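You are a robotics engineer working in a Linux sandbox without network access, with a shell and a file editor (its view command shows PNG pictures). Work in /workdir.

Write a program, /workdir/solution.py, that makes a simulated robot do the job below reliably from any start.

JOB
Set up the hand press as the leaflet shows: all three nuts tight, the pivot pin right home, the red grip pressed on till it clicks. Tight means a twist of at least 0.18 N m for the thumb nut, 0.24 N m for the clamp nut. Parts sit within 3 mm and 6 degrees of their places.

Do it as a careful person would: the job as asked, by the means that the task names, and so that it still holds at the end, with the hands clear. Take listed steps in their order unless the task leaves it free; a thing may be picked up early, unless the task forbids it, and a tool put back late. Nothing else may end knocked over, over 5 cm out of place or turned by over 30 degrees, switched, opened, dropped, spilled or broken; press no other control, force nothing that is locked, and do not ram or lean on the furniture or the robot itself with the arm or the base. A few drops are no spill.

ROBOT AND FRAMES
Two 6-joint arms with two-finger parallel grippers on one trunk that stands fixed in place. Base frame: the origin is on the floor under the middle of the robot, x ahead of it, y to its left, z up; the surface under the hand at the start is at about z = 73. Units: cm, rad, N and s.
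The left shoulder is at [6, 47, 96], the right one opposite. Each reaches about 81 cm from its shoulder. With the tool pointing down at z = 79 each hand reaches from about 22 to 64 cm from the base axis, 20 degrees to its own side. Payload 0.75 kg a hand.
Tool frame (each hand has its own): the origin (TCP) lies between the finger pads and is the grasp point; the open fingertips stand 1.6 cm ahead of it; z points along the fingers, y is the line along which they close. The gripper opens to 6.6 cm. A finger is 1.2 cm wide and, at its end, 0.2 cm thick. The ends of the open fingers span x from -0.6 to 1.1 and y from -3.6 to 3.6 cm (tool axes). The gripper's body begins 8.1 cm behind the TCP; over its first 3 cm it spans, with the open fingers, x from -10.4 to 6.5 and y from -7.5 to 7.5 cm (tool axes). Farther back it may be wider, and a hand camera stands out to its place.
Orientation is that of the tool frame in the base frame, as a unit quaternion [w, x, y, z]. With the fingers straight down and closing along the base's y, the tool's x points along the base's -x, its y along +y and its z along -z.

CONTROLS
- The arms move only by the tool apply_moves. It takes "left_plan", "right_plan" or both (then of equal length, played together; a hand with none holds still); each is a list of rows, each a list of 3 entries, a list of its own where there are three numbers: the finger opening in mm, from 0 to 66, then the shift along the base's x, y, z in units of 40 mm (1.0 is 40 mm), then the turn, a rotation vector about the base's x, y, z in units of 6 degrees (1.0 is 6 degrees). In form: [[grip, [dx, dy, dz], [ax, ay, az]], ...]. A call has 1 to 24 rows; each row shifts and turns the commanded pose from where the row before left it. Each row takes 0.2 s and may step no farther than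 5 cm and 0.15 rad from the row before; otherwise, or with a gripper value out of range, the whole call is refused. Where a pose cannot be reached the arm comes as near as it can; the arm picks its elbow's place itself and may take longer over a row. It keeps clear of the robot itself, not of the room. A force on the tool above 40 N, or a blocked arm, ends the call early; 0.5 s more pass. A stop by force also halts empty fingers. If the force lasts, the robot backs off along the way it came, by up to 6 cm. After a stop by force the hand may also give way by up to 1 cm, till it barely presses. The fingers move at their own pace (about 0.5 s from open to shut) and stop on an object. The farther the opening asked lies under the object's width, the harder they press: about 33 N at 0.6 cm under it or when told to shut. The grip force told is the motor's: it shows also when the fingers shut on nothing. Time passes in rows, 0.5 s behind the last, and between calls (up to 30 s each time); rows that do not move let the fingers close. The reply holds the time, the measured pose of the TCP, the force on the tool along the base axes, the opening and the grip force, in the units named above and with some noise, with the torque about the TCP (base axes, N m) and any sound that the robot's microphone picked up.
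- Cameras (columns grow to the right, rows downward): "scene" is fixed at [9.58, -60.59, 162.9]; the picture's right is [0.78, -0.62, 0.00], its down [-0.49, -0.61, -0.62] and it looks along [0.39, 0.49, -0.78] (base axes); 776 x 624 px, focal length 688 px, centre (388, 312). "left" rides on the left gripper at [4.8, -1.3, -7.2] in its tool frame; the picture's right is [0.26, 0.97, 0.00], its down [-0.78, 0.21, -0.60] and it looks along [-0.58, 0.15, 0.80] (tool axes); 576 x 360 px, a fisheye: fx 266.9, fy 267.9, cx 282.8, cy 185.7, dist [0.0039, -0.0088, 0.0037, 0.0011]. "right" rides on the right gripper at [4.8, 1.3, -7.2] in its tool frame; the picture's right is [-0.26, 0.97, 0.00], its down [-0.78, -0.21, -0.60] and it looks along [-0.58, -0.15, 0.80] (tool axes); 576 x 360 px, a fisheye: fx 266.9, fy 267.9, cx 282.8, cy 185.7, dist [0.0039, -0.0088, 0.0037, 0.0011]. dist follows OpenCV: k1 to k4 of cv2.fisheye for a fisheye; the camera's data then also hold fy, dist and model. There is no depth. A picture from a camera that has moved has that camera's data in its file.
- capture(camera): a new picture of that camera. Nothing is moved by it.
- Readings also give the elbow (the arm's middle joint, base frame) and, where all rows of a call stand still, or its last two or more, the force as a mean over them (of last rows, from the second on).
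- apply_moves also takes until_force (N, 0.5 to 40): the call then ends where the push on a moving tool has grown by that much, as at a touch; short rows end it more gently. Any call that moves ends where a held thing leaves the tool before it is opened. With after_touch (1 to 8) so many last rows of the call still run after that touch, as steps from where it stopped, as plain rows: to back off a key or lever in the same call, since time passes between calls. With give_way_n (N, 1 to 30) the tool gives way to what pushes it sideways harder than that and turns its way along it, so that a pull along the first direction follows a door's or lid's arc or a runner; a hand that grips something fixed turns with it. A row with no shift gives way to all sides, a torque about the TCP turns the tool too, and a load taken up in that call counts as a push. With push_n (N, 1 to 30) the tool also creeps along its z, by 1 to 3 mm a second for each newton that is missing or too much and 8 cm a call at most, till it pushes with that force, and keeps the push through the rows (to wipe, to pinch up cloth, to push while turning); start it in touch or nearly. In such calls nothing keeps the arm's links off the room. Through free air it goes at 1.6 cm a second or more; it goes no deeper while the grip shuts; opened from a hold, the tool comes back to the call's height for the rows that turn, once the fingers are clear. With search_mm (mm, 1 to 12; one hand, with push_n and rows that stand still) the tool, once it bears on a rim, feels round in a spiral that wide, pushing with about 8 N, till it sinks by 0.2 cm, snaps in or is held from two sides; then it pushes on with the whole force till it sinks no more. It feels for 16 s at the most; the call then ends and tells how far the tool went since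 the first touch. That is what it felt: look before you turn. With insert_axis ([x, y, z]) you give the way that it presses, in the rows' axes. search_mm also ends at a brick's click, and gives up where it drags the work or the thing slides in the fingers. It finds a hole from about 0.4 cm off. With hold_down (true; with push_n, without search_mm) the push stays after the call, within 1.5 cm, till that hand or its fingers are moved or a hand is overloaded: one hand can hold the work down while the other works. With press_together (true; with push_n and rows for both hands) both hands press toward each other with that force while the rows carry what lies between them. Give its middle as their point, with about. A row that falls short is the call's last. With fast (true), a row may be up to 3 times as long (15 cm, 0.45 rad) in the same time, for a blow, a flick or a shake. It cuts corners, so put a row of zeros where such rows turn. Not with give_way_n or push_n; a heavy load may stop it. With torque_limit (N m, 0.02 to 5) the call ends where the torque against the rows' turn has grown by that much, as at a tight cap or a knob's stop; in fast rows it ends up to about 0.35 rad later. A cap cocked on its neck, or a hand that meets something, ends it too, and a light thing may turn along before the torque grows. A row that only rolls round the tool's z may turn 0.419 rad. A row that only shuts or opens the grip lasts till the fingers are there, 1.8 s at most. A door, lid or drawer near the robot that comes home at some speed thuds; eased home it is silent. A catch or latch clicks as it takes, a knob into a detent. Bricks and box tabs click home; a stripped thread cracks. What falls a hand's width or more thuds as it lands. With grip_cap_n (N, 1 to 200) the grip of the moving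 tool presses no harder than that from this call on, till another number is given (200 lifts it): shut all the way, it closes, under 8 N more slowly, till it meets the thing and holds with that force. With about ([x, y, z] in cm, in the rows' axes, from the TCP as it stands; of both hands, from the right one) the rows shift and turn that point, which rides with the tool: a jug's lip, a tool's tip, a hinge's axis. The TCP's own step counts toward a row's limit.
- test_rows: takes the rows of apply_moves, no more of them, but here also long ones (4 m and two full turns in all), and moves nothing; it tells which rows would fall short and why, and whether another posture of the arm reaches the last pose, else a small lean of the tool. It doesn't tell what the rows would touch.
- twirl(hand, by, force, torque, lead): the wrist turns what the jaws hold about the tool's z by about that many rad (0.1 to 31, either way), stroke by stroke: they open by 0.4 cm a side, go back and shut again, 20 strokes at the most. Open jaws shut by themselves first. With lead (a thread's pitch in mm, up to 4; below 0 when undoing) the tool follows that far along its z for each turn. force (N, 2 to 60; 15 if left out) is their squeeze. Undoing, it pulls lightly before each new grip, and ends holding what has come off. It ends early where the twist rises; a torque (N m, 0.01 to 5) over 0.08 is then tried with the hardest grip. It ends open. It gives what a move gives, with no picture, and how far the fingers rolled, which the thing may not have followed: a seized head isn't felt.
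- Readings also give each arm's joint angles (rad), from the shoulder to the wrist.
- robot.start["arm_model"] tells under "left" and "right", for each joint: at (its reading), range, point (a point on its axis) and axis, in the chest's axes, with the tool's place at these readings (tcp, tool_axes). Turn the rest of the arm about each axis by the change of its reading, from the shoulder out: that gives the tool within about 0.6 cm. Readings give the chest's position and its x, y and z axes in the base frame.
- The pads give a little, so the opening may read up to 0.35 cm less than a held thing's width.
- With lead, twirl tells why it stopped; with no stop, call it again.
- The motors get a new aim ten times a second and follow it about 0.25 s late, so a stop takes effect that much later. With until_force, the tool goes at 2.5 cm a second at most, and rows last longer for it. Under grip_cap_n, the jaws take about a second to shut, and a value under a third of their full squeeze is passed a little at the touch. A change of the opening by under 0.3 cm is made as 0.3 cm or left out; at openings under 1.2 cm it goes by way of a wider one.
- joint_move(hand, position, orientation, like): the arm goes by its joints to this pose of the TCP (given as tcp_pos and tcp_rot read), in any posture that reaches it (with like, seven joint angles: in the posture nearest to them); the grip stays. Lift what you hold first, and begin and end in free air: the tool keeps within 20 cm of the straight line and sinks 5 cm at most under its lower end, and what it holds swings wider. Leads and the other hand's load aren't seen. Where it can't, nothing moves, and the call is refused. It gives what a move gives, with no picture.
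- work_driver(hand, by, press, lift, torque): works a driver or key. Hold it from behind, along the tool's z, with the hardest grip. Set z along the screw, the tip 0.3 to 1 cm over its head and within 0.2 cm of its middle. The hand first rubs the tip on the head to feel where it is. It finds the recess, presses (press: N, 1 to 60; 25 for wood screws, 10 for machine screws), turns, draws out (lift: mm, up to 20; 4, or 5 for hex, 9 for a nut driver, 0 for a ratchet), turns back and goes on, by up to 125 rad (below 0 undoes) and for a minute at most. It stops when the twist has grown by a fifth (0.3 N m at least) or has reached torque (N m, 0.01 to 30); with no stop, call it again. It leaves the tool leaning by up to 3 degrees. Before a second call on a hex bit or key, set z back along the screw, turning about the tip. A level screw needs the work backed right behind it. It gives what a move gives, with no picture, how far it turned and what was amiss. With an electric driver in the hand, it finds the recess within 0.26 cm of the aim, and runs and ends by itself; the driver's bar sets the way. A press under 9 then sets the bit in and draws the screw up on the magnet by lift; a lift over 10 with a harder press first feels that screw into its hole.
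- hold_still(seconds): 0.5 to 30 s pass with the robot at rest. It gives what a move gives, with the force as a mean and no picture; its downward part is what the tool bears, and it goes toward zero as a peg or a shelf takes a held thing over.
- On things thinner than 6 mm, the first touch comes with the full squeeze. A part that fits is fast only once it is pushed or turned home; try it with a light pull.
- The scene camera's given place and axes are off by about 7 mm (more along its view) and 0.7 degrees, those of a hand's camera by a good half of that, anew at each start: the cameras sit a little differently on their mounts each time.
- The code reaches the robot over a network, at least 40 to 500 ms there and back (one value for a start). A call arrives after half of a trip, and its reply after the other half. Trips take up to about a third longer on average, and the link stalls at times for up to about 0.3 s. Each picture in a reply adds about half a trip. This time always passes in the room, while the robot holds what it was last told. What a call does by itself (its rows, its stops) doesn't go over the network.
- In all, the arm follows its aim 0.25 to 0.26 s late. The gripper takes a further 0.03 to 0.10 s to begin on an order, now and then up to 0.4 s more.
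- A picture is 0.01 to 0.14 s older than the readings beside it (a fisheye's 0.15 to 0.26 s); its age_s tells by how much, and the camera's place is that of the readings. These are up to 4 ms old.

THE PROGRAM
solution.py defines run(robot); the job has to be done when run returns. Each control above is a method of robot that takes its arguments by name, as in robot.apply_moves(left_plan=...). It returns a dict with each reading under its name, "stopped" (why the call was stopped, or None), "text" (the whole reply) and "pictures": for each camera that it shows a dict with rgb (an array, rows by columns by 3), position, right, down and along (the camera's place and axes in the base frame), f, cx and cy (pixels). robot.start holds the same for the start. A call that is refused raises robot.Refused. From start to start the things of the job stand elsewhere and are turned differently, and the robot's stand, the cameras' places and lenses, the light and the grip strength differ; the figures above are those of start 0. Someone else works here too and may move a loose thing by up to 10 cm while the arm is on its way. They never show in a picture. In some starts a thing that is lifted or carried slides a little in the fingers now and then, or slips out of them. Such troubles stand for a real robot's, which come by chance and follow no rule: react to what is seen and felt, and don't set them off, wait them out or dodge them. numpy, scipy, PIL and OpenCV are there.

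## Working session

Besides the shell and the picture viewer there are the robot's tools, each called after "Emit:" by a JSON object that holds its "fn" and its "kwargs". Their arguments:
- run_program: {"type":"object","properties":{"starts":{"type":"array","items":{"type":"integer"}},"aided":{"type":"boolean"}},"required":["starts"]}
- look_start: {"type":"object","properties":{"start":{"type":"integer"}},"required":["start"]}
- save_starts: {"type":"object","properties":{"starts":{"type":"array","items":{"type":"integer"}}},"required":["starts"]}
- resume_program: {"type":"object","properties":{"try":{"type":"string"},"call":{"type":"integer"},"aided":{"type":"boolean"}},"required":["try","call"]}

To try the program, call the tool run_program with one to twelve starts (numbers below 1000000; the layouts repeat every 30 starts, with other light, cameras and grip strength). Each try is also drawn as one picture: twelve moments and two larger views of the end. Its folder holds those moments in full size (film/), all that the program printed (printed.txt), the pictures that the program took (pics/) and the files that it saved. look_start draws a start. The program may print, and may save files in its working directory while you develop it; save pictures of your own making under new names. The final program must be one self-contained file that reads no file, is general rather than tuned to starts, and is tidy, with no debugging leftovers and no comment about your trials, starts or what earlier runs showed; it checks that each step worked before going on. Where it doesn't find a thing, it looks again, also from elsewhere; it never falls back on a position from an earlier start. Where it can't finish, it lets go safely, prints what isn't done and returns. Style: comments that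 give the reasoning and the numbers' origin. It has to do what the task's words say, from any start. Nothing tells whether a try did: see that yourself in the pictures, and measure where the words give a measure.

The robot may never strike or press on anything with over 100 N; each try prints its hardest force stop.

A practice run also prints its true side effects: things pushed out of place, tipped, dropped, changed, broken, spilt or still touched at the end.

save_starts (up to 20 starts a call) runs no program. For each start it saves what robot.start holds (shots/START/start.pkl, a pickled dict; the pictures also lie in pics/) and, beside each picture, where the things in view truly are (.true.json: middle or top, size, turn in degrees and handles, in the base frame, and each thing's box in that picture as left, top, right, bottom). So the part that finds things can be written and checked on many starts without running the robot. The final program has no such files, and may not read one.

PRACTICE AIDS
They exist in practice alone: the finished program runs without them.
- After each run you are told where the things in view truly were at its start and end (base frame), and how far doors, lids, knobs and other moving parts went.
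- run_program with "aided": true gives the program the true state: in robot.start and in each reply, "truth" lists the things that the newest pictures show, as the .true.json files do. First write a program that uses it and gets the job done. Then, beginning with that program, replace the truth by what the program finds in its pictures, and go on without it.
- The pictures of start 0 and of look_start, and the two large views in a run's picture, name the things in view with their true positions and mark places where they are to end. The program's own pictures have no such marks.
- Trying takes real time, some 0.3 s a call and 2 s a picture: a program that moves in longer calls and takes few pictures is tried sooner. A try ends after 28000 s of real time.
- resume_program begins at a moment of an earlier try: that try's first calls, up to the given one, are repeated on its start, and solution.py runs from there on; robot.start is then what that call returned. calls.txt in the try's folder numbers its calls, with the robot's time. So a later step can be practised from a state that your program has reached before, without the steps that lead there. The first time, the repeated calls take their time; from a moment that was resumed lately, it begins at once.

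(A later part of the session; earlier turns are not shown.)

```bash
cd /workdir; cat src/k_fit.py src/l_nuts.py src/m_job.py
```

```text
# ---------------------------------------------------------------- fitting the parts

class Fitter(Hands):
    def tool_at(self, arm, gap):
        """The tool's pose with its load `gap` short of home."""
        return arm.load.short_of(gap) @ inv(arm.in_hand)

    def watch(self, arm, gap):
        """Bring the other hand's camera to where it sees the load from the side."""
        focus = place(arm.load.short_of(gap), arm.load.shape.points)
        self.face(self.other(arm), focus, (15, 26), (20, 60), [arm.camera(arm.q, arm.errors)])

    def line_up(self, arm):
        """Hold the load before its place and measure it. If it has swivelled, the hand may need another side."""
        part = arm.load
        for _ in range(3):
            self.park(self.other(arm))
            self.hover(arm, self.tool_at(arm, part.standoff))
            arm.glide(self.tool_at(arm, part.standoff), rest=True)
            self.watch(arm, part.entry + 0.5)
            self.measure_load(arm)
            q = arm.solve(self.tool_at(arm, [part.slide, part.standoff]))
            if self.clear(arm, q, 0.05, arm.width + NARROW, [part], alone=True).all() and q[:, 2].min() > 30 * DEG:
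                return
            merit, turn = self.holds(arm, part, part.short_of([part.slide]), inv(arm.in_hand)[None],
                                     np.array([arm.width]), (part.slide - part.standoff) * part.way)
            if np.isinf(merit).all():
                break
            self.rise(arm)
            arm.in_hand = arm.in_hand @ inv(part.symmetries[turn.item()])
        raise Setback(f"the {part.name} sits askew in the fingers")

    def enter(self, arm):
        """Get the load started in its place."""
        part = arm.load
        depth = 0.2 if part.pitch else 0.4      # a nut's thread begins 2 mm inside it
        for attempt in range(6):
            if attempt % 2:
                self.measure_load(arm)          # resting on the rim, it shows its miss most plainly
            else:
                self.line_up(arm)
            goal = self.tool_at(arm, part.entry - depth)
            self.jostle()
            if arm.feed(goal, part.way, depth, 0.6 * part.play) > 0.4 * depth and attempt % 2:
                arm.push(part.way, 3, search_mm=3)
            if (goal - arm.tool())[:3, 3] @ part.way <= 0.4 * depth:
                return self.park(self.other(arm))
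            if attempt % 2:
                self.draw_out(arm)
        raise Setback(f"the {part.name} won't go in")

    def draw_out(self, arm):
        part = arm.load
        gap, aside, _ = part.misfit(arm.tool() @ arm.in_hand)
        if aside < 1 and gap < part.standoff:
            arm.withdraw(shifted(arm.tool(), (gap - part.standoff) * part.way), -part.way)
        self.rise(arm)

    def seat(self, arm):
        """Guide a started load home, and a little beyond, so that it surely bears."""
        part = arm.load
        for force in (4, 8):
            if arm.feed(self.tool_at(arm, part.slide - 0.2), part.way, part.standoff, 0.1, force) < 0.45:
                return
            arm.push(part.way, force, search_mm=2)
        raise Setback(f"the {part.name} sticks on its way home")

    def press_till_click(self, arm):
        forces = [14, 19, 24, 30]       # push fits take up to 24 N
        while not any(sound in self.readings.get("heard", "") for sound in ("click", "snap")):
            if not forces:
                raise Setback(f"the {arm.load.name} doesn't click")
            arm.push(arm.load.way, forces.pop(0), rows=12)
        arm.load.fast = True

    def examine(self, part):
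        """Measure a part that has been let go in its place. Returns how far it is from home."""
        self.jostle()
        part.fitted = True      # so that it follows the base, should that have slid
        views = self.close_ups(part.shape, part.pose, (25, 60))
        self.refit_hosts(part, views)
        doubt = block_diag(np.eye(3) * (part.plainness * DEG) ** 2, 0.1 ** 2 * np.eye(3) + 0.1 * np.outer(part.way, part.way))
        M, evidence = best_of(self.fit_part(part, start, views, doubt)
                              for start in (part.pose, *part.short_of(np.arange(0, max(part.slide + 0.5, 7 * part.pitch), 0.3))))
        if evidence.support < 0.5:
            anyhow = self.refit(part, views, np.diag([15 * DEG * part.plainness] * 3 + [0.8] * 3) ** 2)
            M, evidence = anyhow if anyhow[1].support > evidence.support + 0.1 else (M, evidence)
        gap, aside, turn = part.misfit(M)
        if evidence.support > 0.35 and aside < 0.3 and turn < 6 * DEG and gap < part.entry + 0.1:
            self.move(part, M)
            return gap
        if not part.fast:
            part.pose, part.fitted = M, False
            if evidence.support < 0.45:
                part.lose()
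        raise Setback(f"the {part.name} isn't seen in its place")
# ---------------------------------------------------------------- the nuts

class Wrench(Fitter):
    """Turns nuts with the whole arm. With the wrist alone it can't: they are too far for an upright hand."""
    STEP = 6 * DEG
    TURNS = pose(R=about(Z, -STEP * np.arange(60)))

    def sweeps(self, arm, nut, grasps, most, steady=False):
        """For each turn of the nut and each grasp, how many clockwise steps the hand can make from there.

        `steady` rules out that the shoulder reverses on the way, as its friction then shoves the press.
        """
        tools = (pose(nut.goal[:3, 3]) @ self.TURNS[:, None] @ grasps).reshape(-1, 4, 4)
        q = arm.solve(tools)
        good = arm.reaches(q, 3 * DEG) & (q[:, 2] > 40 * DEG)
        good[good] = self.clear(arm, q[good], 0.1, nut.widths[0] + NARROW, [nut], alone=True, beside=0.6)
        q, good = q.reshape(len(self.TURNS), -1, 6), good.reshape(len(self.TURNS), -1)
        change = np.roll(q, -1, 0) - q
        good &= np.roll(good, -1, 0) & (np.abs(change).max(2) < 20 * DEG)
        if steady:
            good &= change[..., 1] > 0
        runs = np.zeros(good.shape, int)
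        for _ in range(most):
            runs = (np.roll(runs, -1, 0) + 1) * good
        runs = runs + good * 0.3 * np.cos(q[..., 5]) * np.minimum(q[..., 2], 1)    # camera on top, elbow bent
        return runs * arm.reaches(arm.solve(shifted(tools, 8 * Z))).reshape(runs.shape)     # it comes from above

    def best_stroke(self, nut, most, steady=False):
        """The arm, and its tool's poses relative to the nut's foot, for the longest firm stroke."""
        runs = np.array([self.sweeps(arm, nut, nut.grasps, most, steady) for arm in self.arms])
        a, start, g = np.unravel_index((np.log(runs + 0.1) + 0.5 * nut.merits).argmax(), runs.shape)
        if runs[a, start, g] < 3:
            raise Setback(f"no hand can turn the {nut.name}")
        return self.arms[a], np.roll(self.TURNS, -start, 0)[:round(runs[a, start, g]) + 1] @ nut.grasps[g]

    def start_nut(self, arm):
        """Set the nut on its stud and give it a first stroke, bearing down, so that the thread catches."""
        nut = arm.load
        arm.in_hand = arm.in_hand @ inv(self.TURNS[self.sweeps(arm, nut, inv(arm.in_hand)[None], 15).argmax()])
        self.enter(arm)
        count = round(self.sweeps(arm, nut, inv(arm.in_hand)[None], 15)[0, 0])
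        arm.follow(arm.solve(shifted(arm.tool() @ arm.in_hand, -0.15 * Z) @ self.TURNS[:count + 1] @ inv(arm.in_hand)))

    def strokes(self, nut, arm, stroke):
        """Each time, bring the open hand to the stroke's start, wherever the press now stands; yield its path.

        The working hand's camera may face away from the base, so the other hand watches that.
        """
        def path(lift):
            return shifted(stroke, nut.pose[:3, 3] + lift * Z)

        self.park(self.other(arm))
        arm.opening = nut.widths[0] + NARROW
        self.hover(arm, path(0)[0])
        try:
            arm.claimed = arm.solve(path(0))[::2]
            self.face(self.other(arm), place(self.base.pose, BASE.points), (24, 38), (35, 80))
        finally:
            arm.claimed = []
        self.look(arm)
        while True:
            self.watch_base(arm)
            if arm.feed(path(0)[0], -Z, 0, 0.1) > 0.4:
                raise Setback(f"the fingers don't get round the {nut.name}")
            yield arm.solve(path(0))
            back = arm.solve(path(0.4))
            reached = np.abs(back - arm.q).sum(1).argmin()      # the stroke may have ended early
            if arm.follow(back[reached::-1]):
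                raise Setback("the hand met something")

    def watch_base(self, arm):
        """Returns the base's turn."""
        self.jostle()
        self.look(self.other(arm))
        return rotvec(self.base.pose[:3, :3])[2]

    def pinch(self, nut, arm, force):
        arm.grip(0, force)
        if abs(arm.width - nut.widths[0]) > 0.4:
            raise Setback(f"the {nut.name} isn't between the fingers")

    def run_down(self, nut):
        """Spin the nut down to its seat. A light grip slips before it drags the loose base about."""
        gap, force = self.examine(nut), 5
        while gap > 0.1:
            arm, stroke = self.best_stroke(nut, 22)
            advance = 0.88 * nut.pitch * (len(stroke) - 1) / len(self.TURNS)    # the rest is lost to slip
            for path in itertools.islice(self.strokes(nut, arm, stroke), round(gap / advance)):
                self.pinch(nut, arm, force)
                arm.follow(path)
                arm.grip(nut.widths[0] + NARROW)
                nut.pose = nut.short_of(max(nut.misfit(nut.pose)[0] - advance, 0))
            self.rise(arm)
            before, gap = gap, self.examine(nut)
            if gap < 0.6 * before:
                nut.fast = True
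            elif gap < 0.18:        # it no longer sinks, and is home as far as pictures can tell
                break
            elif force < 20:
                force *= 2.2
            else:
                nut.fitted = nut.fast
                raise Setback(f"the {nut.name} doesn't run down its thread")
        nut.fast = True

    def tighten(self, nut):
        """Turn with the hardest grip till the twist has twice been well over what is asked.

        The motors' friction shows in the torque, but alike at the same point of each stroke,
        so a stroke with open fingers gives the zero. To turn the base along on the board takes
        about 0.3 N m, or 0.4 with the head on; that too shows a tight nut, and ends the stroke.
        """
        def twist_at(q):
            arm.follow([q])
            return arm.read("ft_torque")[2]

        arm, stroke = self.best_stroke(nut, 8, steady=True)
        strokes = self.strokes(nut, arm, stroke)
        idle = [twist_at(q) for q in next(strokes)[1:]]
        tight = 0
        for path in itertools.islice(strokes, 24):
            self.pinch(nut, arm, 200)
            twists, yaw, dragged = [0], rotvec(self.base.pose[:3, :3])[2], False
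            for q, zero in zip(path[1:], idle):
                twists.append(twist_at(q) - zero)
                dragged = twists[-1] > 0.7 * nut.tight and self.watch_base(arm) < yaw - 2.5 * DEG
                if np.mean(twists[-2:]) > 1.45 * nut.tight or dragged or self.readings["stopped"]:
                    break
            arm.grip(nut.widths[0] + NARROW)
            tight += max(twists) > 1.2 * nut.tight or dragged
            if tight == 2:
                return self.rise(arm)
        raise Setback(f"the {nut.name} doesn't get tight")
# ---------------------------------------------------------------- the job

class Job(Wrench):
    TRIES = 7

    def fit(self, part):
        """Bring a part into its place, from wherever the last try left it."""
        if not part.fitted:
            arm = self.fetch(part)
            self.readings.pop("heard", None)
            self.start_nut(arm) if part.pitch else self.enter(arm)
        elif part.pitch or self.is_home(part):
            return
        else:
            arm = self.take_hold(part)
        if not part.pitch:
            self.seat(arm)
        if part.shape is GRIP:
            self.press_till_click(arm)
        gap = part.misfit(arm.tool() @ arm.in_hand)[0]
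        self.release(arm)
        part.pose, part.fitted = part.short_of(max(gap, 0)), True
        self.rise(arm)
        if not part.pitch and not self.is_home(part):
            raise Setback(f"the {part.name} isn't right home")

    def is_home(self, part):
        return self.examine(part) < (0.1 if part.shape is PIN else 0.22)

    def recover(self):
        """Get both hands empty and clear, and find what has gone astray."""
        for arm in sorted(self.arms, key=lambda arm: arm.load is not None):
            if arm.load:
                self.draw_out(arm)
                self.put_aside(arm)
            elif not arm.is_parked:
                if arm.opening == 0:
                    arm.grip(min(OPEN, arm.width + NARROW))
                self.rise(arm)
        part = next((part for part in self.parts if not part.fitted), None)
        if part in self.missing:
            gap, aside, _ = part.misfit(shifted(part.goal, part.last_seen - place(part.goal, part.shape.centre)))
            if aside < 1 and gap < part.standoff + 1:       # it may have slipped right into its place
                part.pose = part.short_of(np.clip(gap, 0, part.entry))
                with contextlib.suppress(Setback):
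                    self.examine(part)
        self.find_again()

    def persevere(self, step, *parts):
        for attempt in range(self.TRIES):
            try:
                if attempt:
                    self.recover()
                return step(*parts)
            except (Setback, self.robot.Refused) as setback:
                print(f"Setback: {setback}.")
        raise Setback(f"no success in {self.TRIES} tries")

    def steps(self):
        yield "find the parts", self.take_stock
        yield "bring the parts within reach", self.lay_out
        for part in self.parts:
            yield f"fit the {part.name}", self.screw_on if part.pitch else self.fit, part
            if part.name == "right thumb nut":      # it draws the fence down, which eases the other nut
                other = self.parts[self.parts.index(part) - 1]
                yield f"tighten the {other.name} again", self.tighten, other

    def screw_on(self, nut):
        self.fit(nut)
        self.run_down(nut)
        self.tighten(nut)

    def stand_clear(self):
        for arm in self.arms:
            self.park(arm)

    def work(self, to_do):
        try:
            while to_do:
                self.persevere(*to_do[0][1:])
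                del to_do[0]
            print("The press is set up.")
        except Setback:
            print("Not done: " + "; ".join(step[0] for step in to_do) + ".")
        with contextlib.suppress(Setback):
            self.persevere(self.let_go if to_do else self.stand_clear)

    def let_go(self):
        self.recover()
        self.stand_clear()


def run(robot):
    job = Job(robot)
    job.work(list(job.steps()))
```

```bash
cd /workdir; cat src/g_world.py src/i_part.py
```

```text
# ---------------------------------------------------------------- what stands where

class Relief:
    """The height of all that stands on the table, as a map for quick tests of many points."""
    CELL, CORNER, SIZE = 0.2, np.array([-70, -75]), (600, 750)

    def __init__(self, solids, beneath=None):
        self.height = np.full(self.SIZE, TABLE, np.float32) if beneath is None else beneath.height.copy()
        self.padded = {}
        for solid in solids:
            (i0, j0), (i1, j1) = self.cells(solid.vertices.min(0)), self.cells(solid.vertices.max(0)) + 1
            feet = grid(np.arange(i0, i1), np.arange(j0, j1), [0]) * self.CELL + [*self.CORNER, 0]
            bottom, top = passage(solid.hull, feet, Z)
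            patch = self.height[i0:i1, j0:j1]
            patch[:] = np.maximum(patch, np.where(bottom < top, top, TABLE).reshape(patch.shape))

    def flood(self, height, from_x=-np.inf):
        beyond = self.CORNER[0] + self.CELL * np.arange(self.SIZE[0]) > from_x
        self.height[beyond] = np.maximum(self.height[beyond], height)

    def cells(self, points):
        return ((points[..., :2] - self.CORNER) / self.CELL + 0.5).astype(int).clip(0, np.array(self.SIZE) - 1)

    def room(self, points, margin):
        """The least height of each set of points over all that lies within `margin` sideways."""
        if margin not in self.padded:
            disc = cv2.getStructuringElement(cv2.MORPH_ELLIPSE, (2 * round(margin / self.CELL) + 1,) * 2)
            self.padded[margin] = cv2.dilate(self.height, disc)
        at = self.cells(points)
        return (points[..., 2] - self.padded[margin][at[..., 0], at[..., 1]]).min(-1)


GONE = pose(-50 * Z)    # a pose that is in nothing's way


class Thing:
    """Anything on the table. Once fitted, it sits on its `host`, ideally in the pose `seat`."""

    def __init__(self, name, shape, M=None, host=None, seat=np.eye(4)):
        self.name, self.shape, self.pose, self.host, self.seat = name, shape, M, host, seat
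        self.fitted = M is not None and host is not None

    @property
    def centre(self):
        return place(self.pose, self.shape.centre)

    @property
    def goal(self):
        return self.host.pose @ self.seat


class Cell:
    """The two arms and all they know of the table; moves them about without touching anything."""
    TRAVEL_ROOM = 2.0   # covers the joints' friction band and their lag on the way

    def __init__(self, robot):
        self.robot, self.readings = robot, dict(robot.start)
        self.arms = [Arm(robot, self.readings, side) for side in ("left", "right")]
        self.board, self.base = Thing("board", BOARD, np.eye(4)), Thing("base", BASE, np.eye(4))
        self.posts = column_of(self.base)
        self.landmarks = [self.board, Thing("holders", HOLDERS, np.eye(4), self.board), self.base, self.posts]
        self.leaflet, self.parts = Thing("leaflet", LEAFLET), list_parts(self.base)
        self.things = [*self.landmarks, self.leaflet, *self.parts]
        self.base_doubt = planar_doubt(0.1, 0.02)
        self.ground = self.lay_out_room()
        self.reliefs = {}

    def other(self, arm):
        return self.arms[arm is self.arms[0]]

    def nearer_arm(self, point):
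        return min(self.arms, key=lambda arm: norm(arm.shoulder[:3, 3] - point))

    @property
    def missing(self):
        return [part for part in self.parts if part.pose is None]

    def lay_out_room(self):
        """Keep off the robot's deck, mast and shoulders, and within its width: walls may stand beside it."""
        xs, (left, right) = np.transpose([arm.shoulder[:2, 3] for arm in self.arms])
        x = xs.mean()
        solids = [box((-70, x + 11.5), (-75, 75), (TABLE, 9.7)), box((-70, x + 5), (right + 37, left - 37), (0, 99)),
                  box((-70, 50), (left + 11, 75), (TABLE, 99)), box((-70, 50), (-75, right - 11), (TABLE, 99)),
                  rod(7, (0, 35), x, left), rod(7, (0, 35), x, right)]
        return Relief(solids)

    def move(self, thing, M):
        for other in self.things:
            if other.fitted and other.host is thing:
                self.move(other, M @ inv(thing.pose) @ other.pose)
        thing.pose = M

    @contextlib.contextmanager
    def in_thought(self):
        poses = [thing.pose for thing in self.things]
        try:
            yield
        finally:
            for thing, M in zip(self.things, poses):
                thing.pose = M

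    def jostle(self):
        """The base stands loose on the board; a few newtons slide it."""
        self.base_doubt = planar_doubt(2, 0.3)

    def present(self, without=()):
        return [t for t in self.things if t.pose is not None and t not in without]

    def hulls(self, without=()):
        return [s.hull @ inv(t.pose) for t in self.present(without) for s in t.shape.solids]

    def relief(self, without=()):
        things = self.present([*without, *(arm.load for arm in self.arms)])
        key = id(self.ground), len(self.missing), np.array([t.pose for t in things]).tobytes()
        if key not in self.reliefs:
            self.reliefs = dict(list(self.reliefs.items())[-1:])
            self.reliefs[key] = Relief([s.moved(t.pose) for t in things for s in t.shape.solids], self.ground)
            # What hasn't been found may stand anywhere.
            self.reliefs[key].flood(max([part.shape.vertices[:, 2].max() + 1 for part in self.missing], default=TABLE))
            if self.leaflet.pose is None:
                self.reliefs[key].flood(30, BOARD_X[1] + 8)
        return self.reliefs[key]

    def clear(self, arm, q, margin, opening=None, without=(), load=None, alone=False, beside=0.0):
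        """For each of the joint angles: in reach, with the fingertips and load `margin` off all else?

        The rest of the hand, whose points lie wider apart, keeps a little more. `alone` leaves the
        other arm out of account, and `beside` asks for more room sideways.
        """
        relief, tools, good = self.relief(without), arm.tool(q), arm.reaches(q, -DEG)
        opening = np.broadcast_to(max(arm.width, arm.opening) if opening is None else opening, len(q))
        bodies = [(tools @ pose(np.outer(opening, Y * side / 2)), points * [1, side, 1], room)
                  for points, room in ((FINGERTIP, margin), (FINGER_ROOT, max(margin, 0.6))) for side in (1, -1)]
        bodies += [(tools, np.vstack(PALM), max(margin, 0.6)), (arm.forearm(q), FOREARM_POINTS, 2.0)]
        bodies += [] if load is None else [(tools, load, margin)]
        for frames, points, room in bodies:
            good[good] = relief.room(place(frames[good], points), max(room, beside)) > room
        if good.any() and not alone:
            own = np.concatenate([place(frames[good], thinned(points, 4)) for frames, points, _ in bodies], 1)
            good[good] = np.isinf(cKDTree(self.other(arm).bulk()).query(own, distance_upper_bound=4 + margin)[0]).all(1)
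        return good

    def passable(self, arm, corners, goal):
        """Is this stretch of a way from where the arm is to the goal free?"""
        path = spaced_out(corners, 1.5, 0.12)
        lifting = np.diff(path[:, 1], prepend=corners[0][1]) < -1e-4
        if (arm.strain(path[lifting], arm.laden) > 1).any():
            return False
        # The ends may lie closer to things than the way between them.
        ends = np.array([arm.q, goal])
        gone, to_go = (norm(arm.tool(path)[:, :3, 3] - arm.tool(ends)[:, None, :3, 3], axis=2)
                       + 3 * np.abs(path - ends[:, None]).max(2))
        away = np.minimum(gone, to_go) > 6
        near = ~away & ((gone > 3) | (gone.min() < 3 and self.clear(arm, ends[:1], 0.6, load=arm.load_points())))
        return all(self.clear(arm, q, room, load=arm.load_points()).all()
                   for q, room in ((path[away], self.TRAVEL_ROOM), (path[near], 0.6)) if len(q))

    def route(self, arm, goal, patience=600):
        """Corners of a free way to the goal, or None: direct, by raised poses, or by trees grown from both ends."""
        ends, upward = np.array([arm.q, goal]), np.array([0, -1, 0.1, 0, 0, 0])
        if arm.overstrained:
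            upward = np.array([0, 0, -2, 0, 0, 0])
        elif arm.laden:     # lift first, and generously: the shoulder lags, and farther out it may stall
            ends[:, 1] = ends[:, 1].min() - 0.06
        detours = [ends]
        for up in (0.06, 0.12, 0.2, 0.35):
            detours += [[ends.mean(0) + up * upward]] * (not arm.laden) + [ends + up * upward]
        for detour in detours:
            corners = [arm.q, *np.clip(detour, arm.LOWEST, arm.HIGHEST), goal]
            if self.passable(arm, corners, goal):
                return corners
        trees = {1: [[arm.q]], -1: [[goal]]}
        for sense in [1, -1] * (patience // 2):
            branch = trees[sense][int(len(trees[sense]) * random.random() ** 2)]
            drift = random.normal(size=6) * [0.5, 0.5, 1, 1, 1, 1] + upward + random.random(6) * (arm.parked - branch[-1])
            q = np.clip(branch[-1] + 0.6 * random.random() ** 2 * drift, arm.LOWEST, arm.HIGHEST)
            if self.passable(arm, [branch[-1], q][::sense], goal):
                trees[sense].append([*branch, q])
                facing = trees[-sense][random.integers(len(trees[-sense]))]
                if self.passable(arm, [q, facing[-1]][::sense], goal):
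                    return [*branch, q, *facing[::-1]][::sense]

    def travel(self, arm, goal, patience=600):
        for _ in range(4):
            if arm.adrift:
                arm.jump(arm.q)
            corners = self.route(arm, goal, patience)
            if corners is None:
                raise NoWay("no free way for the arm")
            arm.planned, arm.trim = arm.q, np.zeros(6)
            if not arm.follow(spaced_out(corners, 2.5 if arm.load else 4, 0.13), rest=True):
                return
            if arm.strain(arm.q, arm.laden) < 0.92:
                break
            arm.strength *= 0.97
        raise Setback("the arm was stopped on its way")

    def park(self, arm):
        if not arm.is_parked:
            self.travel(arm, arm.parked)


class Setback(Exception):
    """A step went wrong in a way that a fresh look and another try may mend."""


class NoWay(Setback):
    """Nothing has moved, as no plan was found."""
# ---------------------------------------------------------------- the job's parts

class Part(Thing):
    """A loose part: where it belongs, which turns leave it the same, and how it can lie and be held.

    It goes into its place along `way`, meets the press `entry` before it is home, with `play` to
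    each side, and may slide the last `slide` by itself. A pinch is (point, closing direction, width); the hand may be
    tilted about that direction. `tips` are the turns, in degrees, by which it can fall over or lean.
    """
    PAD_MIDDLE = 0.35               # the tool's x at the middle of a pad
    BITES = (0.2, 0.7, 1.1)         # the tool's z at the pinch; the fingers end at 1.62

    def __init__(self, name, shape, host, seat, entry, play, pinches, turns=36, flips=False, tips=(), slide=0.0,
                 pitch=0.0, tight=0.0):
        super().__init__(name, shape, None, host, seat)
        self.entry, self.play, self.slide, self.round = entry, play, slide, turns > 4
        self.pitch, self.tight, self.last_seen = pitch, tight, np.zeros(3)
        self.fast = False       # once screwed or snapped on, it is never pulled at
        self.plainness = 0.02 if shape is SPRING else 1     # how well its tilt shows; slanting coils feign one
        self.symmetries = pose(R=about(Z, np.arange(turns) * 2 * np.pi / turns))
        if flips:
            over = turned(np.eye(4), about(X, np.pi), shape.centre)
            self.symmetries = np.concatenate([self.symmetries, self.symmetries @ over])
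        self.rests = [pose([*-(R @ shape.centre)[:2], -(shape.vertices @ R[2]).min()], R)
                      for R in rot(np.array([0 * Z, *tips]) * DEG)]
        grasps = []
        for (point, closing, width), bite in itertools.product(pinches, self.BITES):
            approach = -X if closing[2] else -Z
            downward = np.transpose([np.cross(closing, approach), closing, approach])
            tilted = about(closing, np.arange(-180, 180, 6) * DEG) @ downward
            tools = pose(point, tilted) @ pose([-self.PAD_MIDDLE, 0, -bite])
            hand = np.vstack(both_fingers(np.vstack([FINGERTIP, FINGER_ROOT]), width + 0.9) + PALM[:3])
            off_middle = norm((point - shape.centre)[:2])
            grasps += [(tool, width, 2 * self.firmness(tool, width) - 0.1 * off_middle)
                       for tool in tools[shape.distance(place(tools, hand)).min(1) > 0.25]]
        self.grasps, self.widths, self.merits = map(np.array, zip(*grasps))

    def firmness(self, tool, width):
        """From 0 to 1: the wider the patch that a pad touches, the less the part can swivel."""
        patch = PAD[self.shape.distance(place(tool, PAD + Y * (width / 2 - 0.08))) < 0]
        return np.tanh(norm(patch - patch.mean(0), axis=1).mean() / 0.5) if len(patch) else 0.0

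    def yaws(self, rest, degrees):
        return np.arange(0, 1 if self.round and abs(rest[2, 2]) > 0.99 else 360, degrees) * DEG

    def turn_between(self, M, poses):
        traces = np.einsum("sij,...ij->...s", (M @ self.symmetries)[:, :3, :3], poses[..., :3, :3])
        return np.arccos(np.clip((traces.max(-1) - 1) / 2, -1, 1))

    def laid_flat(self, M, level):
        """The pose next to M in which it rests on a floor at that level."""
        turns = (M @ self.symmetries)[:, :3, :3]
        i, k = np.unravel_index((turns[:, 2] @ np.array(self.rests)[:, 2, :3].T).argmax(), (len(turns), len(self.rests)))
        R = turn_onto(turns[i] @ self.rests[k][2, :3], Z) @ turns[i]
        return pose([*(place(M, self.shape.centre) - R @ self.shape.centre)[:2], level + self.rests[k][2, 3]], R)

    def seen_from_above(self, rest):
        """Points on its upper side, and points just as high in the air beside it."""
        feet = grid(*[np.arange(-9, 9, 0.3)] * 2, [0])
        spans = [passage(solid.moved(rest).hull, feet, Z) for solid in self.shape.solids]
        heights = np.max([np.where(bottom < top, top, 0) for bottom, top in spans], axis=0)
        inside = heights > 0
        gap, nearest = cKDTree(feet[inside]).query(feet)
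        feet[:, 2] = heights[inside][nearest] - 0.1
        if self.shape.colour != "steel":    # whose sides only mirror the board
            feet[inside, 2] *= random.uniform(0.6, 1, inside.sum())
        return [random.permutation(feet[chosen])[:50] for chosen in (inside, (gap > 0.4) & (gap < 1.2))]

    @property
    def way(self):
        return -self.goal[:3, 2]

    def misfit(self, M):
        """How far the pose is short of home, how far beside the way there, and how much it is turned."""
        shift = place(M - self.goal, self.shape.centre)
        tilt = angle((M @ self.symmetries)[:, :3, 2], -self.way).min()
        return -shift @ self.way, norm(np.cross(shift, self.way)), tilt if self.round else self.turn_between(M, self.goal)

    def lose(self):
        self.last_seen, self.pose, self.fitted = self.centre, None, False

    def short_of(self, gap):
        return shifted(self.goal, np.multiply.outer(gap, -self.way))

    @property
    def standoff(self):
        """How far from home it is quite free of the press; the spindle stands over the column."""
        return self.entry + 1.0 + (SPINDLE_TOP - COLUMN_TOP) * (self.shape in (SPACER, HEAD))


def column_of(base):
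    """The column and studs are fixed to the base, and the column is a handle by which to move it."""
    pinches = [((COLUMN_X, 0, 5.5), about(Z, k * np.pi / 4) @ Y, 2 + 0.7 * (k % 2)) for k in range(8)]
    posts = Part("column", POSTS, base, np.eye(4), 0, 0, pinches, turns=1)
    posts.pose, posts.fitted = base.pose, True
    return posts


def list_parts(base):
    """The parts in the leaflet's order. Each height is the sum of what lies beneath."""
    def on_column(z):
        return base, pose([COLUMN_X, 0, z])

    def across(width, *heights):
        return [((0, 0, z), Y, width) for z in heights]

    def either_way(*pinches):
        return [(point, sign * closing, width) for point, closing, width in pinches for sign in (1, -1)]

    head = Part("head", HEAD, *on_column(7.5), 8.1, 0.07,
                either_way(((-4.9, 0, 5.6), Y, 3.6), ((-5.6, 1, 5), X, 3.2), ((-5.6, -1, 5), X, 3.2),
                           ((0, 1, 7.6), X, 3.6), ((0, -1, 7.6), X, 3.6)), turns=1, tips=[90 * X, -90 * X])
    lever = Part("lever", LEVER, head, pose([-9.02, 0, 6.2]), 2.4, 0.08,
                 either_way(((-0.5, 0, 1.15), Y, 1.36), ((-3.39, 0, 5.5), X, 0.96)), turns=1, tips=[90 * X, -90 * X])
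    return [
        Part("fence", FENCE, base, pose([STUD_X, 0, PLATE_TOP], about(Z, np.pi / 2)), 2.0, 0.06,
             [((x, 0, z), Y, 2.2) for x in (0, -2.5, 2.5, -4, 4) for z in (0.8, 1.0)], turns=2, flips=True, tips=[90 * X]),
        Part("die", DIE, base, pose([DIE_X, 0, 0.9]), 1.1, 0.06, across(2.58, 1.9, 2.1), tips=[90 * Y, 180 * Y]),
        Part("spacer", SPACER, *on_column(PLATE_TOP), 13.6, 0.08,
             across(3.2, 2.75, 4.3, 4.9) + [((0, 0, 4.5), unit(X + Y), 4.28)]
             + either_way(((0.9, 0, 4.3), Y, 3.2), ((0.9, 0, 2.75), Z, 5.5)),
             turns=4, flips=True, tips=[90 * Y], slide=1.0),
        *[Part(f"{side} thumb nut", THUMB_NUT, base, pose([STUD_X, y, 3.2]), 0.8, 0.06, across(2.45, 0.7, 0.8, 0.9, 1.0),
               flips=True, tips=[90 * Y], pitch=0.1, tight=0.18)
          for side, y in (("left", STUD_Y), ("right", -STUD_Y))],
        head,
        Part("washer", WASHER, *on_column(15.9), 1.3, 0.05, across(3.0, 0.2), flips=True, slide=0.8),
        Part("clamp nut", CLAMP_NUT, *on_column(16.3), 0.9, 0.06, across(3.4, 1.0, 1.25), tips=[90 * Y],
             pitch=0.125, tight=0.24),
        Part("spring", SPRING, head, pose([-10.5, 0, 2.8]), 0.5, 0.1,
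             across(2.12, 1.3, 1.55) + [((x, 0, 1.1), Z, 2.2) for x in (0, 0.85)], flips=True, tips=[90 * Y]),
        Part("ram", RAM, head, pose([-10.5, 0, -3]), 8.0, 0.15, across(2.38, 8.4, 8.7), tips=[86 * Y, 70 * Y]),
        lever,
        Part("pivot pin", PIN, head, pose([-5.8, 2.4, 7.2], about(X, np.pi / 2)), 4.2, 0.2, across(1.58, 4.9, 5.2),
             tips=[84 * Y, 90 * Y]),
        Part("red grip", GRIP, lever, pose([-3.39, 0, 3.45]), 4.05, 0.1, across(2.33, 3.2, 4.6), tips=[90 * Y])]
```

```bash
cd /workdir; cat src/h_eyes.py src/i_seek.py
```

```text
# ---------------------------------------------------------------- looking

class Eyes(Cell):
    """Takes pictures from well chosen places and fits the known shapes to them."""

    def look(self, arm):
        """A picture whose camera is placed by the board and the base; the arm learns from it."""
        rgb, q = arm.capture()
        for holder in self.arms:
            if holder.load:
                holder.load.pose = holder.tool() @ holder.in_hand
        expected, doubt = arm.camera(q, arm.errors), arm.camera_doubt(q)
        own = [place(inv(expected) @ arm.tool(q), points) for points in arm.fingers()]
        view = View(rgb, arm.lens, expected, own + [place(inv(expected), b) for b in self.other(arm).bodies()])
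        fits = [self.fit_camera(view, expected, expected, doubt)]
        while len(fits) < 4 and max(fit[0].support for fit in fits) < 0.72 and len(arm.sightings) < 6:
            fits.append(self.fit_camera(view, self.search_camera(view, expected, doubt), expected, doubt))
        if len(arm.sightings) >= 6 and self.catch_up_with_base(view, *fits[0][1]):
            fits = [self.fit_camera(view, expected, expected, doubt)]
        evidence, (camera, base), covariance = max(fits, key=lambda fit: fit[0].merit)
        view.pose, view.support = expected, evidence.support
        if view.support > 0.55:
            view.pose, self.base_doubt = camera, covariance[6:, 6:] + planar_doubt(0.03, 0.005)
            self.move(self.base, levelled(base))
            # Take out what the arm knew before, so that it isn't counted twice.
            news = inv(covariance[:6, :6]) - inv(doubt) + 0.01 * np.eye(6)
            arm.learn(q, nudged(camera, inv(news) @ inv(doubt) @ step_to(expected, camera)), news)
        view.tool = arm.tool(q)
        view.balance(self.hulls())
        return view

    def catch_up_with_base(self, view, camera, base):
        """If the base's edges are missing where the fit puts it, search for it. True if it is elsewhere."""
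        view.pose = camera
        here = view.evidence(BASE, base, self.hulls([self.base]), 2, 0 * Z)
        if here.found < 0.45 * (here.expected - 15):
            M, there = self.locate_large(self.base, base, [view], planar_doubt(25, 2.5))
            if there.support > 0.55 and there.found > 30:
                self.move(self.base, levelled(M))
                self.jostle()
                return True

    def locate_large(self, thing, start, views, doubt):
        def rate(steps, blur):
            found, length = sum(view.rate(thing.shape, nudged(start, steps), blur) for view in views)
            return found / (length + 600)

        def fit(M):
            with self.in_thought():
                self.move(thing, M)
                return self.fit_part(thing, M, views, planar_doubt(3, 1))

        return best_of(fit(nudged(start, evolve(rate, doubt, 1000, (14, 14, 14, 7, 7, 4)))) for _ in range(2))

    def search_camera(self, view, expected, doubt):
        """The camera pose within the doubt that best lays the board and base on their colours."""
        def rate(steps, blur):
            worlds = view.pose @ inv(nudged(expected, steps))
            found, length = sum(view.rate(t.shape, worlds @ t.pose, blur) for t in (self.board, self.base))
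            return found / (length + 600)

        return nudged(expected, evolve(rate, doubt, 1000, (14, 14, 7, 7, 4, 4)))

    def search_part(self, part, start, views, doubt, count=400):
        """The pose within the doubt, which is given at the part's middle, whose outlines show best."""
        def poses(steps):
            return nudged(start @ pose(part.shape.centre), steps) @ pose(-part.shape.centre)

        def rate(steps, blur):
            found, length = sum(view.rate(part.shape, poses(steps), blur) for view in views)
            return found / (length + 60)

        return poses(evolve(rate, doubt, count, (7, 4, 4, 2, 2)))

    def fit_camera(self, view, start, expected, doubt):
        """Fit the camera and the base together. Returns the evidence, both poses and their covariance."""
        before, prior = np.array([expected, self.base.pose]), inv(block_diag(doubt, self.base_doubt))
        poses, step = np.array([start, self.base.pose]), np.zeros(12)
        for reach in (7, 4, 2, 2, 2):
            view.pose, base = poses = nudged(poses, step.reshape(2, 6))
            self.move(self.base, base)
            eye, evidence = view.pose[:3, 3], Evidence(0, 0)
            for t in self.landmarks:
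                slopes = np.c_[-np.eye(6), carried_over(eye - base[:3, 3]) * (self.base in (t, t.host))]
                evidence += view.evidence(t.shape, t.pose, self.hulls([t]), reach, eye).through(slopes)
            covariance = inv(evidence.information + prior)
            step = covariance @ (evidence.pull + prior @ step_to(poses, before).ravel())
        self.move(self.base, before[1])
        return evidence, nudged(poses, step.reshape(2, 6)), covariance

    def fit_part(self, part, start, views, doubt, reaches=(8, 5, 3, 2, 2)):
        """The pose that best fits the views, given the doubt about `start` at the part's middle."""
        hulls, middle = self.hulls([part]), pose(part.shape.centre)
        M, step = start @ middle, np.zeros(6)
        for reach in reaches:
            M = nudged(M, step)
            evidence = sum((view.evidence(part.shape, M @ inv(middle), hulls, reach, M[:3, 3]) for view in views),
                           Evidence())
            step = inv(evidence.information + inv(doubt)) @ (evidence.pull + inv(doubt) @ step_to(M, start @ middle))
        return nudged(M, step) @ inv(middle), evidence

    def refit(self, part, views, doubt):
        starts = [part.pose, self.search_part(part, part.pose, views, doubt)]
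        return best_of(self.fit_part(part, M, views, doubt) for M in starts)

    def viewpoints(self, arm, points, distances, elevations, besides=()):
        """Joint angles from which the arm sees the points, best first; unlike the cameras `besides` is good."""
        count, centre = 2500, points.mean(0)
        outward = about(Z, random.uniform(0, 2 * np.pi, count)) @ about(Y, -random.uniform(*elevations, count) * DEG) @ X
        slant = rot(random.normal(size=(count, 3)) * [0.3, 0.2, 0])
        axes = turn_onto(Z, -outward) @ about(Z, random.uniform(0, 2 * np.pi, count)) @ slant
        cameras = pose(centre + outward * random.uniform(*distances, (count, 1)), axes)
        q = arm.solve(cameras @ inv(arm.mount))
        keep = arm.reaches(q, 3 * DEG)
        q, cameras, outward = q[keep], cameras[keep], outward[keep]
        if not len(q):
            return
        area = arm.lens.open_area([place(inv(arm.mount), p) for p in arm.fingers()])
        in_picture = lookup(blurred(area, 12) > 0.9, arm.lens.project(place(inv(cameras), points)))
        hulls = [h for h in self.hulls() if outside(h, points).mean() > 0.3]
        hulls = grown(hulls, -0.1) + grown([hull_of(b) for b in self.other(arm).bodies()], 0.3)
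        merit = (in_picture & ~hidden(cameras[:, None, :3, 3], points, hulls)).mean(1)
        merit += 0.2 * lookup(area, arm.lens.project(place(inv(cameras) @ self.base.pose, BASE.points))).mean(1)
        for camera in besides:
            merit *= 0.3 + 0.7 * np.sin(angle(outward, camera[:3, 3] - centre)).clip(0, 0.8) / 0.8
        merit -= 0.03 * np.abs(q - arm.q).max(1) + 0.1 * norm(cameras[:, :3, 3] - centre, axis=1) / distances[0]
        for best in np.array_split(np.argsort(-merit), len(q) // 40 + 1):
            yield from q[best[self.clear(arm, q[best], self.TRAVEL_ROOM)]]

    def face(self, arm, points, distances, elevations=(30, 85), besides=()):
        for patience, q in zip((0, 0, 0, 40, 40, 100, 100, 300), self.viewpoints(arm, points, distances, elevations, besides)):
            with contextlib.suppress(NoWay):
                return self.travel(arm, q, patience)
        raise NoWay("no place to look from")

    def find_press(self):
        """Look from high above until each arm has seen where the board and the base are."""
        for arm in self.arms:
            arm.jump(arm.parked)
        for arm in self.arms:
            for attempt in range(6):
                turn = about(Z, -arm.sign * (0.9 + 0.15 * attempt * (-1) ** attempt)) @ about(Y, np.pi - 0.3)
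                arm.jump(inverse(inv(arm.stand) @ pose([42, arm.sign * (10 + 2 * attempt), 108], turn)))
                self.look(arm)
                if arm.sightings:
                    break
            else:
                raise Setback("the press's base is not to be seen")
            arm.jump(arm.parked)
        self.ground = self.lay_out_room()
# ---------------------------------------------------------------- finding the loose parts

class Haze:
    """The space over the table in cells, each with the percentage of the views that see a colour through it."""
    CELL, CORNER, SIZE = 0.4, np.array([BOARD_X[0] - 4, -52, TABLE]), (124, 260, 28)
    RIM = 22            # cells; half the length of the longest part and a little more

    def __init__(self, views, things, floor):
        self.cells = grid(*[np.float32(start + self.CELL * np.arange(n)) for start, n in zip(self.CORNER, self.SIZE)])
        self.feet = self.cells.reshape(*self.SIZE, 3)[:, :, :1] * [1, 1, 0]
        self.things = [*things, Thing("drop", DROP, np.eye(4))]
        self.ground, self.sights, self.known = -floor.room(self.feet, 0), [], {}
        for view in views:
            self.add(view)

    def add(self, view):
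        away = norm(self.cells - np.float32(view.pose[:3, 3]), axis=1)
        near = np.int32(np.flatnonzero(away < 52))
        pixels = np.vstack([np.int16(view.pixels(cells) + 0.5) for cells in np.array_split(self.cells[near], 16)])
        seen, (rows, columns) = lookup(view.open, pixels), view.lens.rays.shape[:2]
        self.sights.append(types.SimpleNamespace(
            view=view, cells=near[seen], away=np.uint8(away[near[seen]]), rays=np.uint16(pixels[seen] // 3 @ [1, columns]),
            ranges=np.full(rows * columns, 99, np.uint8), colours=np.full(rows * columns, "wood", object)))
        for thing in self.things:
            self.cover(self.sights[-1], thing)

    def explain(self, thing):
        self.things.append(thing)
        for sight in self.sights:
            self.cover(sight, thing)

    def cover(self, sight, thing):
        """A known thing hides what is behind it, and its own colour is no sign of another."""
        camera, self.known = inv(thing.pose) @ sight.view.pose, {}
        rays, toward = sight.view.lens.rays.reshape(-1, 3) @ camera[:3, :3].T, thing.shape.centre - camera[:3, 3]
        near = np.flatnonzero(toward @ toward - (rays @ toward) ** 2 < (thing.shape.radius + 0.5) ** 2)
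        for hull in grown([solid.hull for solid in thing.shape.solids], 0.3):
            enter, leave = passage(hull, camera[:3, 3], rays[near])
            hit = (enter > 0) & (enter < np.minimum(leave, sight.ranges[near]))
            sight.ranges[near[hit]], sight.colours[near[hit]] = enter[hit] + 1, thing.shape.colour

    def shares(self, colour):
        if colour not in self.known:
            total, count = np.zeros((2, np.prod(self.SIZE)), np.float32)
            for s in self.sights:
                # Any thing's edges may glitter.
                telling = s.colours == "wood" if colour == "glitter" else (s.colours != colour) & (s.colours != "motley")
                weight = (s.away < (s.ranges * telling)[s.rays]) * (35 / np.float32(np.maximum(s.away, 20))) ** 2
                small = cv2.resize(s.view.likeness(colour), s.view.lens.rays.shape[1::-1], interpolation=cv2.INTER_AREA)
                total[s.cells] += weight * small.ravel()[s.rays]
                count[s.cells] += weight
            shares = np.int16(100 * total / (count + 0.4)).reshape(self.SIZE).transpose(2, 0, 1)
            self.known[colour] = np.pad(shares, [(0, 0)] + [(self.RIM, self.RIM)] * 2, "edge").copy()
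        return self.known[colour]

    def guesses(self, part):
        """Poses in which the part's upper side has its colour and the air beside it hasn't.

        They come as a few for each place, and the best place first.
        """
        def mean_at(points):
            cells = np.round((points - TABLE * Z) / self.CELL).astype(int) + [self.RIM, self.RIM, 0]
            cells = cells.clip(0, [2 * self.RIM, 2 * self.RIM, self.SIZE[2] - 1])
            return sum(shares[k, i:i + self.SIZE[0], j:j + self.SIZE[1]] for i, j, k in cells) // len(cells)

        shares, poses, contrasts = self.shares(part.shape.colour), [], []
        for rest in part.rests:
            top, beside = part.seen_from_above(rest)
            # It lies on the table, the board or the base, or up to 1 cm higher on a holder or an edge.
            for level, yaw in grid([TABLE, 0, 0.8, PLATE_TOP], part.yaws(rest, 12)):
                M, possible = pose(level * Z, about(Z, yaw)), np.abs(level - self.ground - 0.45) < 0.6
                contrasts.append(np.int8(mean_at(place(M, top)) - mean_at(place(M, beside))) * possible)
                poses.append(M @ rest)
        poses, contrasts = np.array(poses), np.array(contrasts)
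        best = blurred(contrasts.max(0), 0.5)
        peaks = np.argwhere((best > 12) & (best == cv2.dilate(best, np.ones((9, 9)))))
        found = []
        for i, j in sorted(peaks, key=lambda peak: -best[tuple(peak)])[:6]:
            nearby = contrasts[:, max(i - 2, 0):i + 3, max(j - 2, 0):j + 3].max((1, 2)) / best[i, j]
            # Colour hardly tells a part from the same part turned end for end, and most stand upright.
            nearby[part.turn_between(pose(R=about(Z, np.pi)) @ poses[nearby.argmax()], poses) < 5 * DEG] += 0.3
            nearby += 0.15 * poses[:, 2, 2]
            found.append([])
            while len(found[-1]) < 3 and nearby.max() > 0.7:
                M = poses[nearby.argmax()]
                found[-1].append(shifted(M, self.feet[i, j, 0]))
                nearby[part.turn_between(M, poses) < 40 * DEG] = 0
        return found


@dataclasses.dataclass
class Sighting:
    """A fit of a part at a place where its colour shows."""
    part: Part
    spot: np.ndarray
    pose: np.ndarray
    evidence: Evidence

    def overlaps(self, shape, M):
        return (shape.distance(place(inv(M) @ self.pose, self.part.shape.points)) < 0.2).mean() > 0.3


class Finder(Eyes):
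    # The table ends 3.5 cm before the board; parts stand up to a hand's width behind and beside it.
    AREA = grid(np.arange(BOARD_X[0] - 3, BOARD_X[1] + 9, 3), np.arange(-45, 46, 3), [2.2])

    @property
    def floor(self):
        return Relief([t.shape.solids[0].moved(t.pose) for t in (self.board, self.base, self.leaflet) if t.pose is not None])

    def survey(self, area):
        """Pictures that show each point of the area two or three times."""
        views, wanted = [], np.full(len(area), 2.6)
        for arm in self.arms:
            own, cameras = np.array([self.nearer_arm(point) is arm for point in area]), []
            while (wanted[own] > 0.9).sum() > 2:
                patches = (norm(area[:, None] - area, axis=2) < 15) & own & (wanted > 0.5)
                patch = patches[(patches @ wanted ** 2).argmax()]
                self.park(self.other(arm))
                self.face(arm, area[patch], (26, 35), (48, 88), cameras[-1:])
                view = self.look(arm)
                cameras.append(view.pose)
                wanted[patch] -= 0.25       # so that points which no camera can see are given up
                if view.support > 0.55 or len(arm.sightings) > 5:
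                    views.append(view)
                    wanted -= view.shows(area, self.hulls()) * above(-norm(area - view.pose[:3, 3], axis=1), -44, 5)
        return views

    def close_ups(self, shape, M, elevations=(35, 85)):
        points, views = place(M, shape.points), []
        arm = self.nearer_arm(points.mean(0))
        self.park(self.other(arm))
        for _ in range(2):
            self.face(arm, points, (13 + shape.radius, 25 + shape.radius), elevations, [view.pose for view in views])
            views.append(self.look(arm))
        return views

    def locate(self, part, starts, views):
        """Fit a loose part: at rest on the floor, unless a raised or a leaning pose is plainly better."""
        def fit(start, doubt, count):
            return self.fit_part(part, self.search_part(part, start, views, doubt, count), views, doubt, (4, 3, 2, 2))

        points, floor, hulls = place(starts[0], part.shape.points), self.floor, grown(self.hulls([part]), -0.3)
        views = [view for view in views if view.shows(points, hulls).mean() > 0.3]
        views = sorted(views, key=lambda view: norm(view.pose[:3, 3] - points.mean(0)))[:3]
        if not views:
            return starts[0], Evidence()
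        shift = 0.25 + 0.06 * part.shape.radius
        free = best_of(fit(M, np.diag([10 * DEG] * 3 + [shift, shift, 0.4]) ** 2, 400) for M in starts)
        levels = np.unique(-floor.room(place(free[0], part.shape.points[:, None]) * [1, 1, 0], 0).round(1))[:2]
        best = best_of(fit(part.laid_flat(M, level), planar_doubt(6, shift), 120)
                       for M in (*starts, free[0]) for level in levels)
        if free[1].merit > best[1].merit:
            raised = part.laid_flat(free[0], 0)
            raised[2, 3] += place(free[0] - raised, part.shape.centre)[2]
            for other in (fit(raised, planar_doubt(3, 0.2) + np.diag([0] * 5 + [0.04]), 120), free):
                best = other if other[1].merit > 1.15 * max(best[1].merit, 0) + 2 else best
        # It neither sinks into the floor nor floats higher than the holders would bear it.
        return best if -0.4 < floor.room(place(best[0], part.shape.points), 0) < 1.1 else (best[0], Evidence())

    def recognise(self, views):
        """Place the missing parts. Where several fit one place the best has it; doubtful ones get close-ups."""
        haze, sightings, inspected, depth = Haze(views, self.present([self.board]), self.floor), [], [], 2
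        while self.missing and depth <= 6:
            for part in self.missing:
                for starts in haze.guesses(part)[:depth]:
                    spot = place(starts[0], part.shape.centre)
                    if not any(s.part is part and norm(s.spot - spot) < 0.9 for s in sightings):
                        sightings.append(Sighting(part, spot, *self.locate(part, starts, views)))
                        if sightings[-1].evidence.support > 0.78:
                            break
            count, doubtful = len(self.missing), []
            for s in sorted(sightings, key=lambda s: -s.evidence.merit):
                rivals = [(t.shape, t.pose) for t in self.present(self.landmarks)] + [
                    (d.part.shape, d.pose) for d in doubtful]
                if s.part.pose is None and not any(s.overlaps(*rival) for rival in rivals):
                    close = any(norm(s.spot - spot) < 4 for spot in inspected)
                    # From afar, a short part that lies on its side looks much the same either way round.
                    upright = abs(s.pose[2, 2]) > 0.99 or s.part.shape is PIN
                    if s.evidence.found > (0.53 if close else 0.68 if upright else 1) * (s.evidence.expected + 8):
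                        s.part.pose = s.pose
                        haze.explain(s.part)
                    elif not close and s.evidence.support > 0.3:
                        doubtful.append(s)
            if len(self.missing) < count:
                continue
            if doubtful and len(inspected) < 2 * depth - 2:
                s = max(doubtful, key=lambda s: s.evidence.support)
                views, inspected = views + self.close_ups(s.part.shape, s.pose), inspected + [s.spot]
                for view in views[len(haze.sights):]:
                    haze.add(view)
                sightings = [other for other in sightings if norm(other.spot - s.spot) >= 4]
            else:
                depth += 2

    def find_all(self):
        self.find_press()
        views = self.survey(self.AREA)
        # The leaflet stands somewhere behind the board, and the arms must keep off it.
        doubt = planar_doubt(12, 4) + np.diag([0, 0, 0, 0, 25, 0]) ** 2
        M, evidence = self.locate_large(self.leaflet, pose([BOARD_X[1] + 8, 0, TABLE]), views, doubt)
        if evidence.support > 0.45:
            self.leaflet.pose = M
        self.ground = self.lay_out_room()
        self.recognise(views)

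    def take_stock(self):
        if len(self.missing) == len(self.parts):
            self.find_all()
        if self.missing:
            raise Setback(f"the {self.missing[0].name} is not to be seen")

    def find_again(self):
        """Search for what is missing, first round where it was. Other parts may have been moved as well."""
        for radius in (13, 99):
            if self.missing:
                views = self.survey(self.AREA[norm((self.AREA - self.missing[0].last_seen)[:, :2], axis=1) < radius])
                for part in self.parts:
                    if part.pose is not None and not part.fitted:
                        evidence = self.fit_part(part, part.pose, views, planar_doubt(1, 0.1), (3, 2))[1]
                        if evidence.found < 0.42 * (evidence.expected - 15):
                            part.lose()
                if views:
                    self.recognise(views)

    def check(self, part):
        """Look closely at a loose part that may have shifted."""
        starts = [turned(part.pose, about(Z, yaw * DEG), part.centre) for yaw in (0, 20, -20)]
        M, evidence = self.locate(part, starts, self.close_ups(part.shape, part.pose))
        if evidence.support < 0.5:
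            part.lose()
            raise Setback(f"the {part.name} isn't where it was left")
        part.pose = M
```

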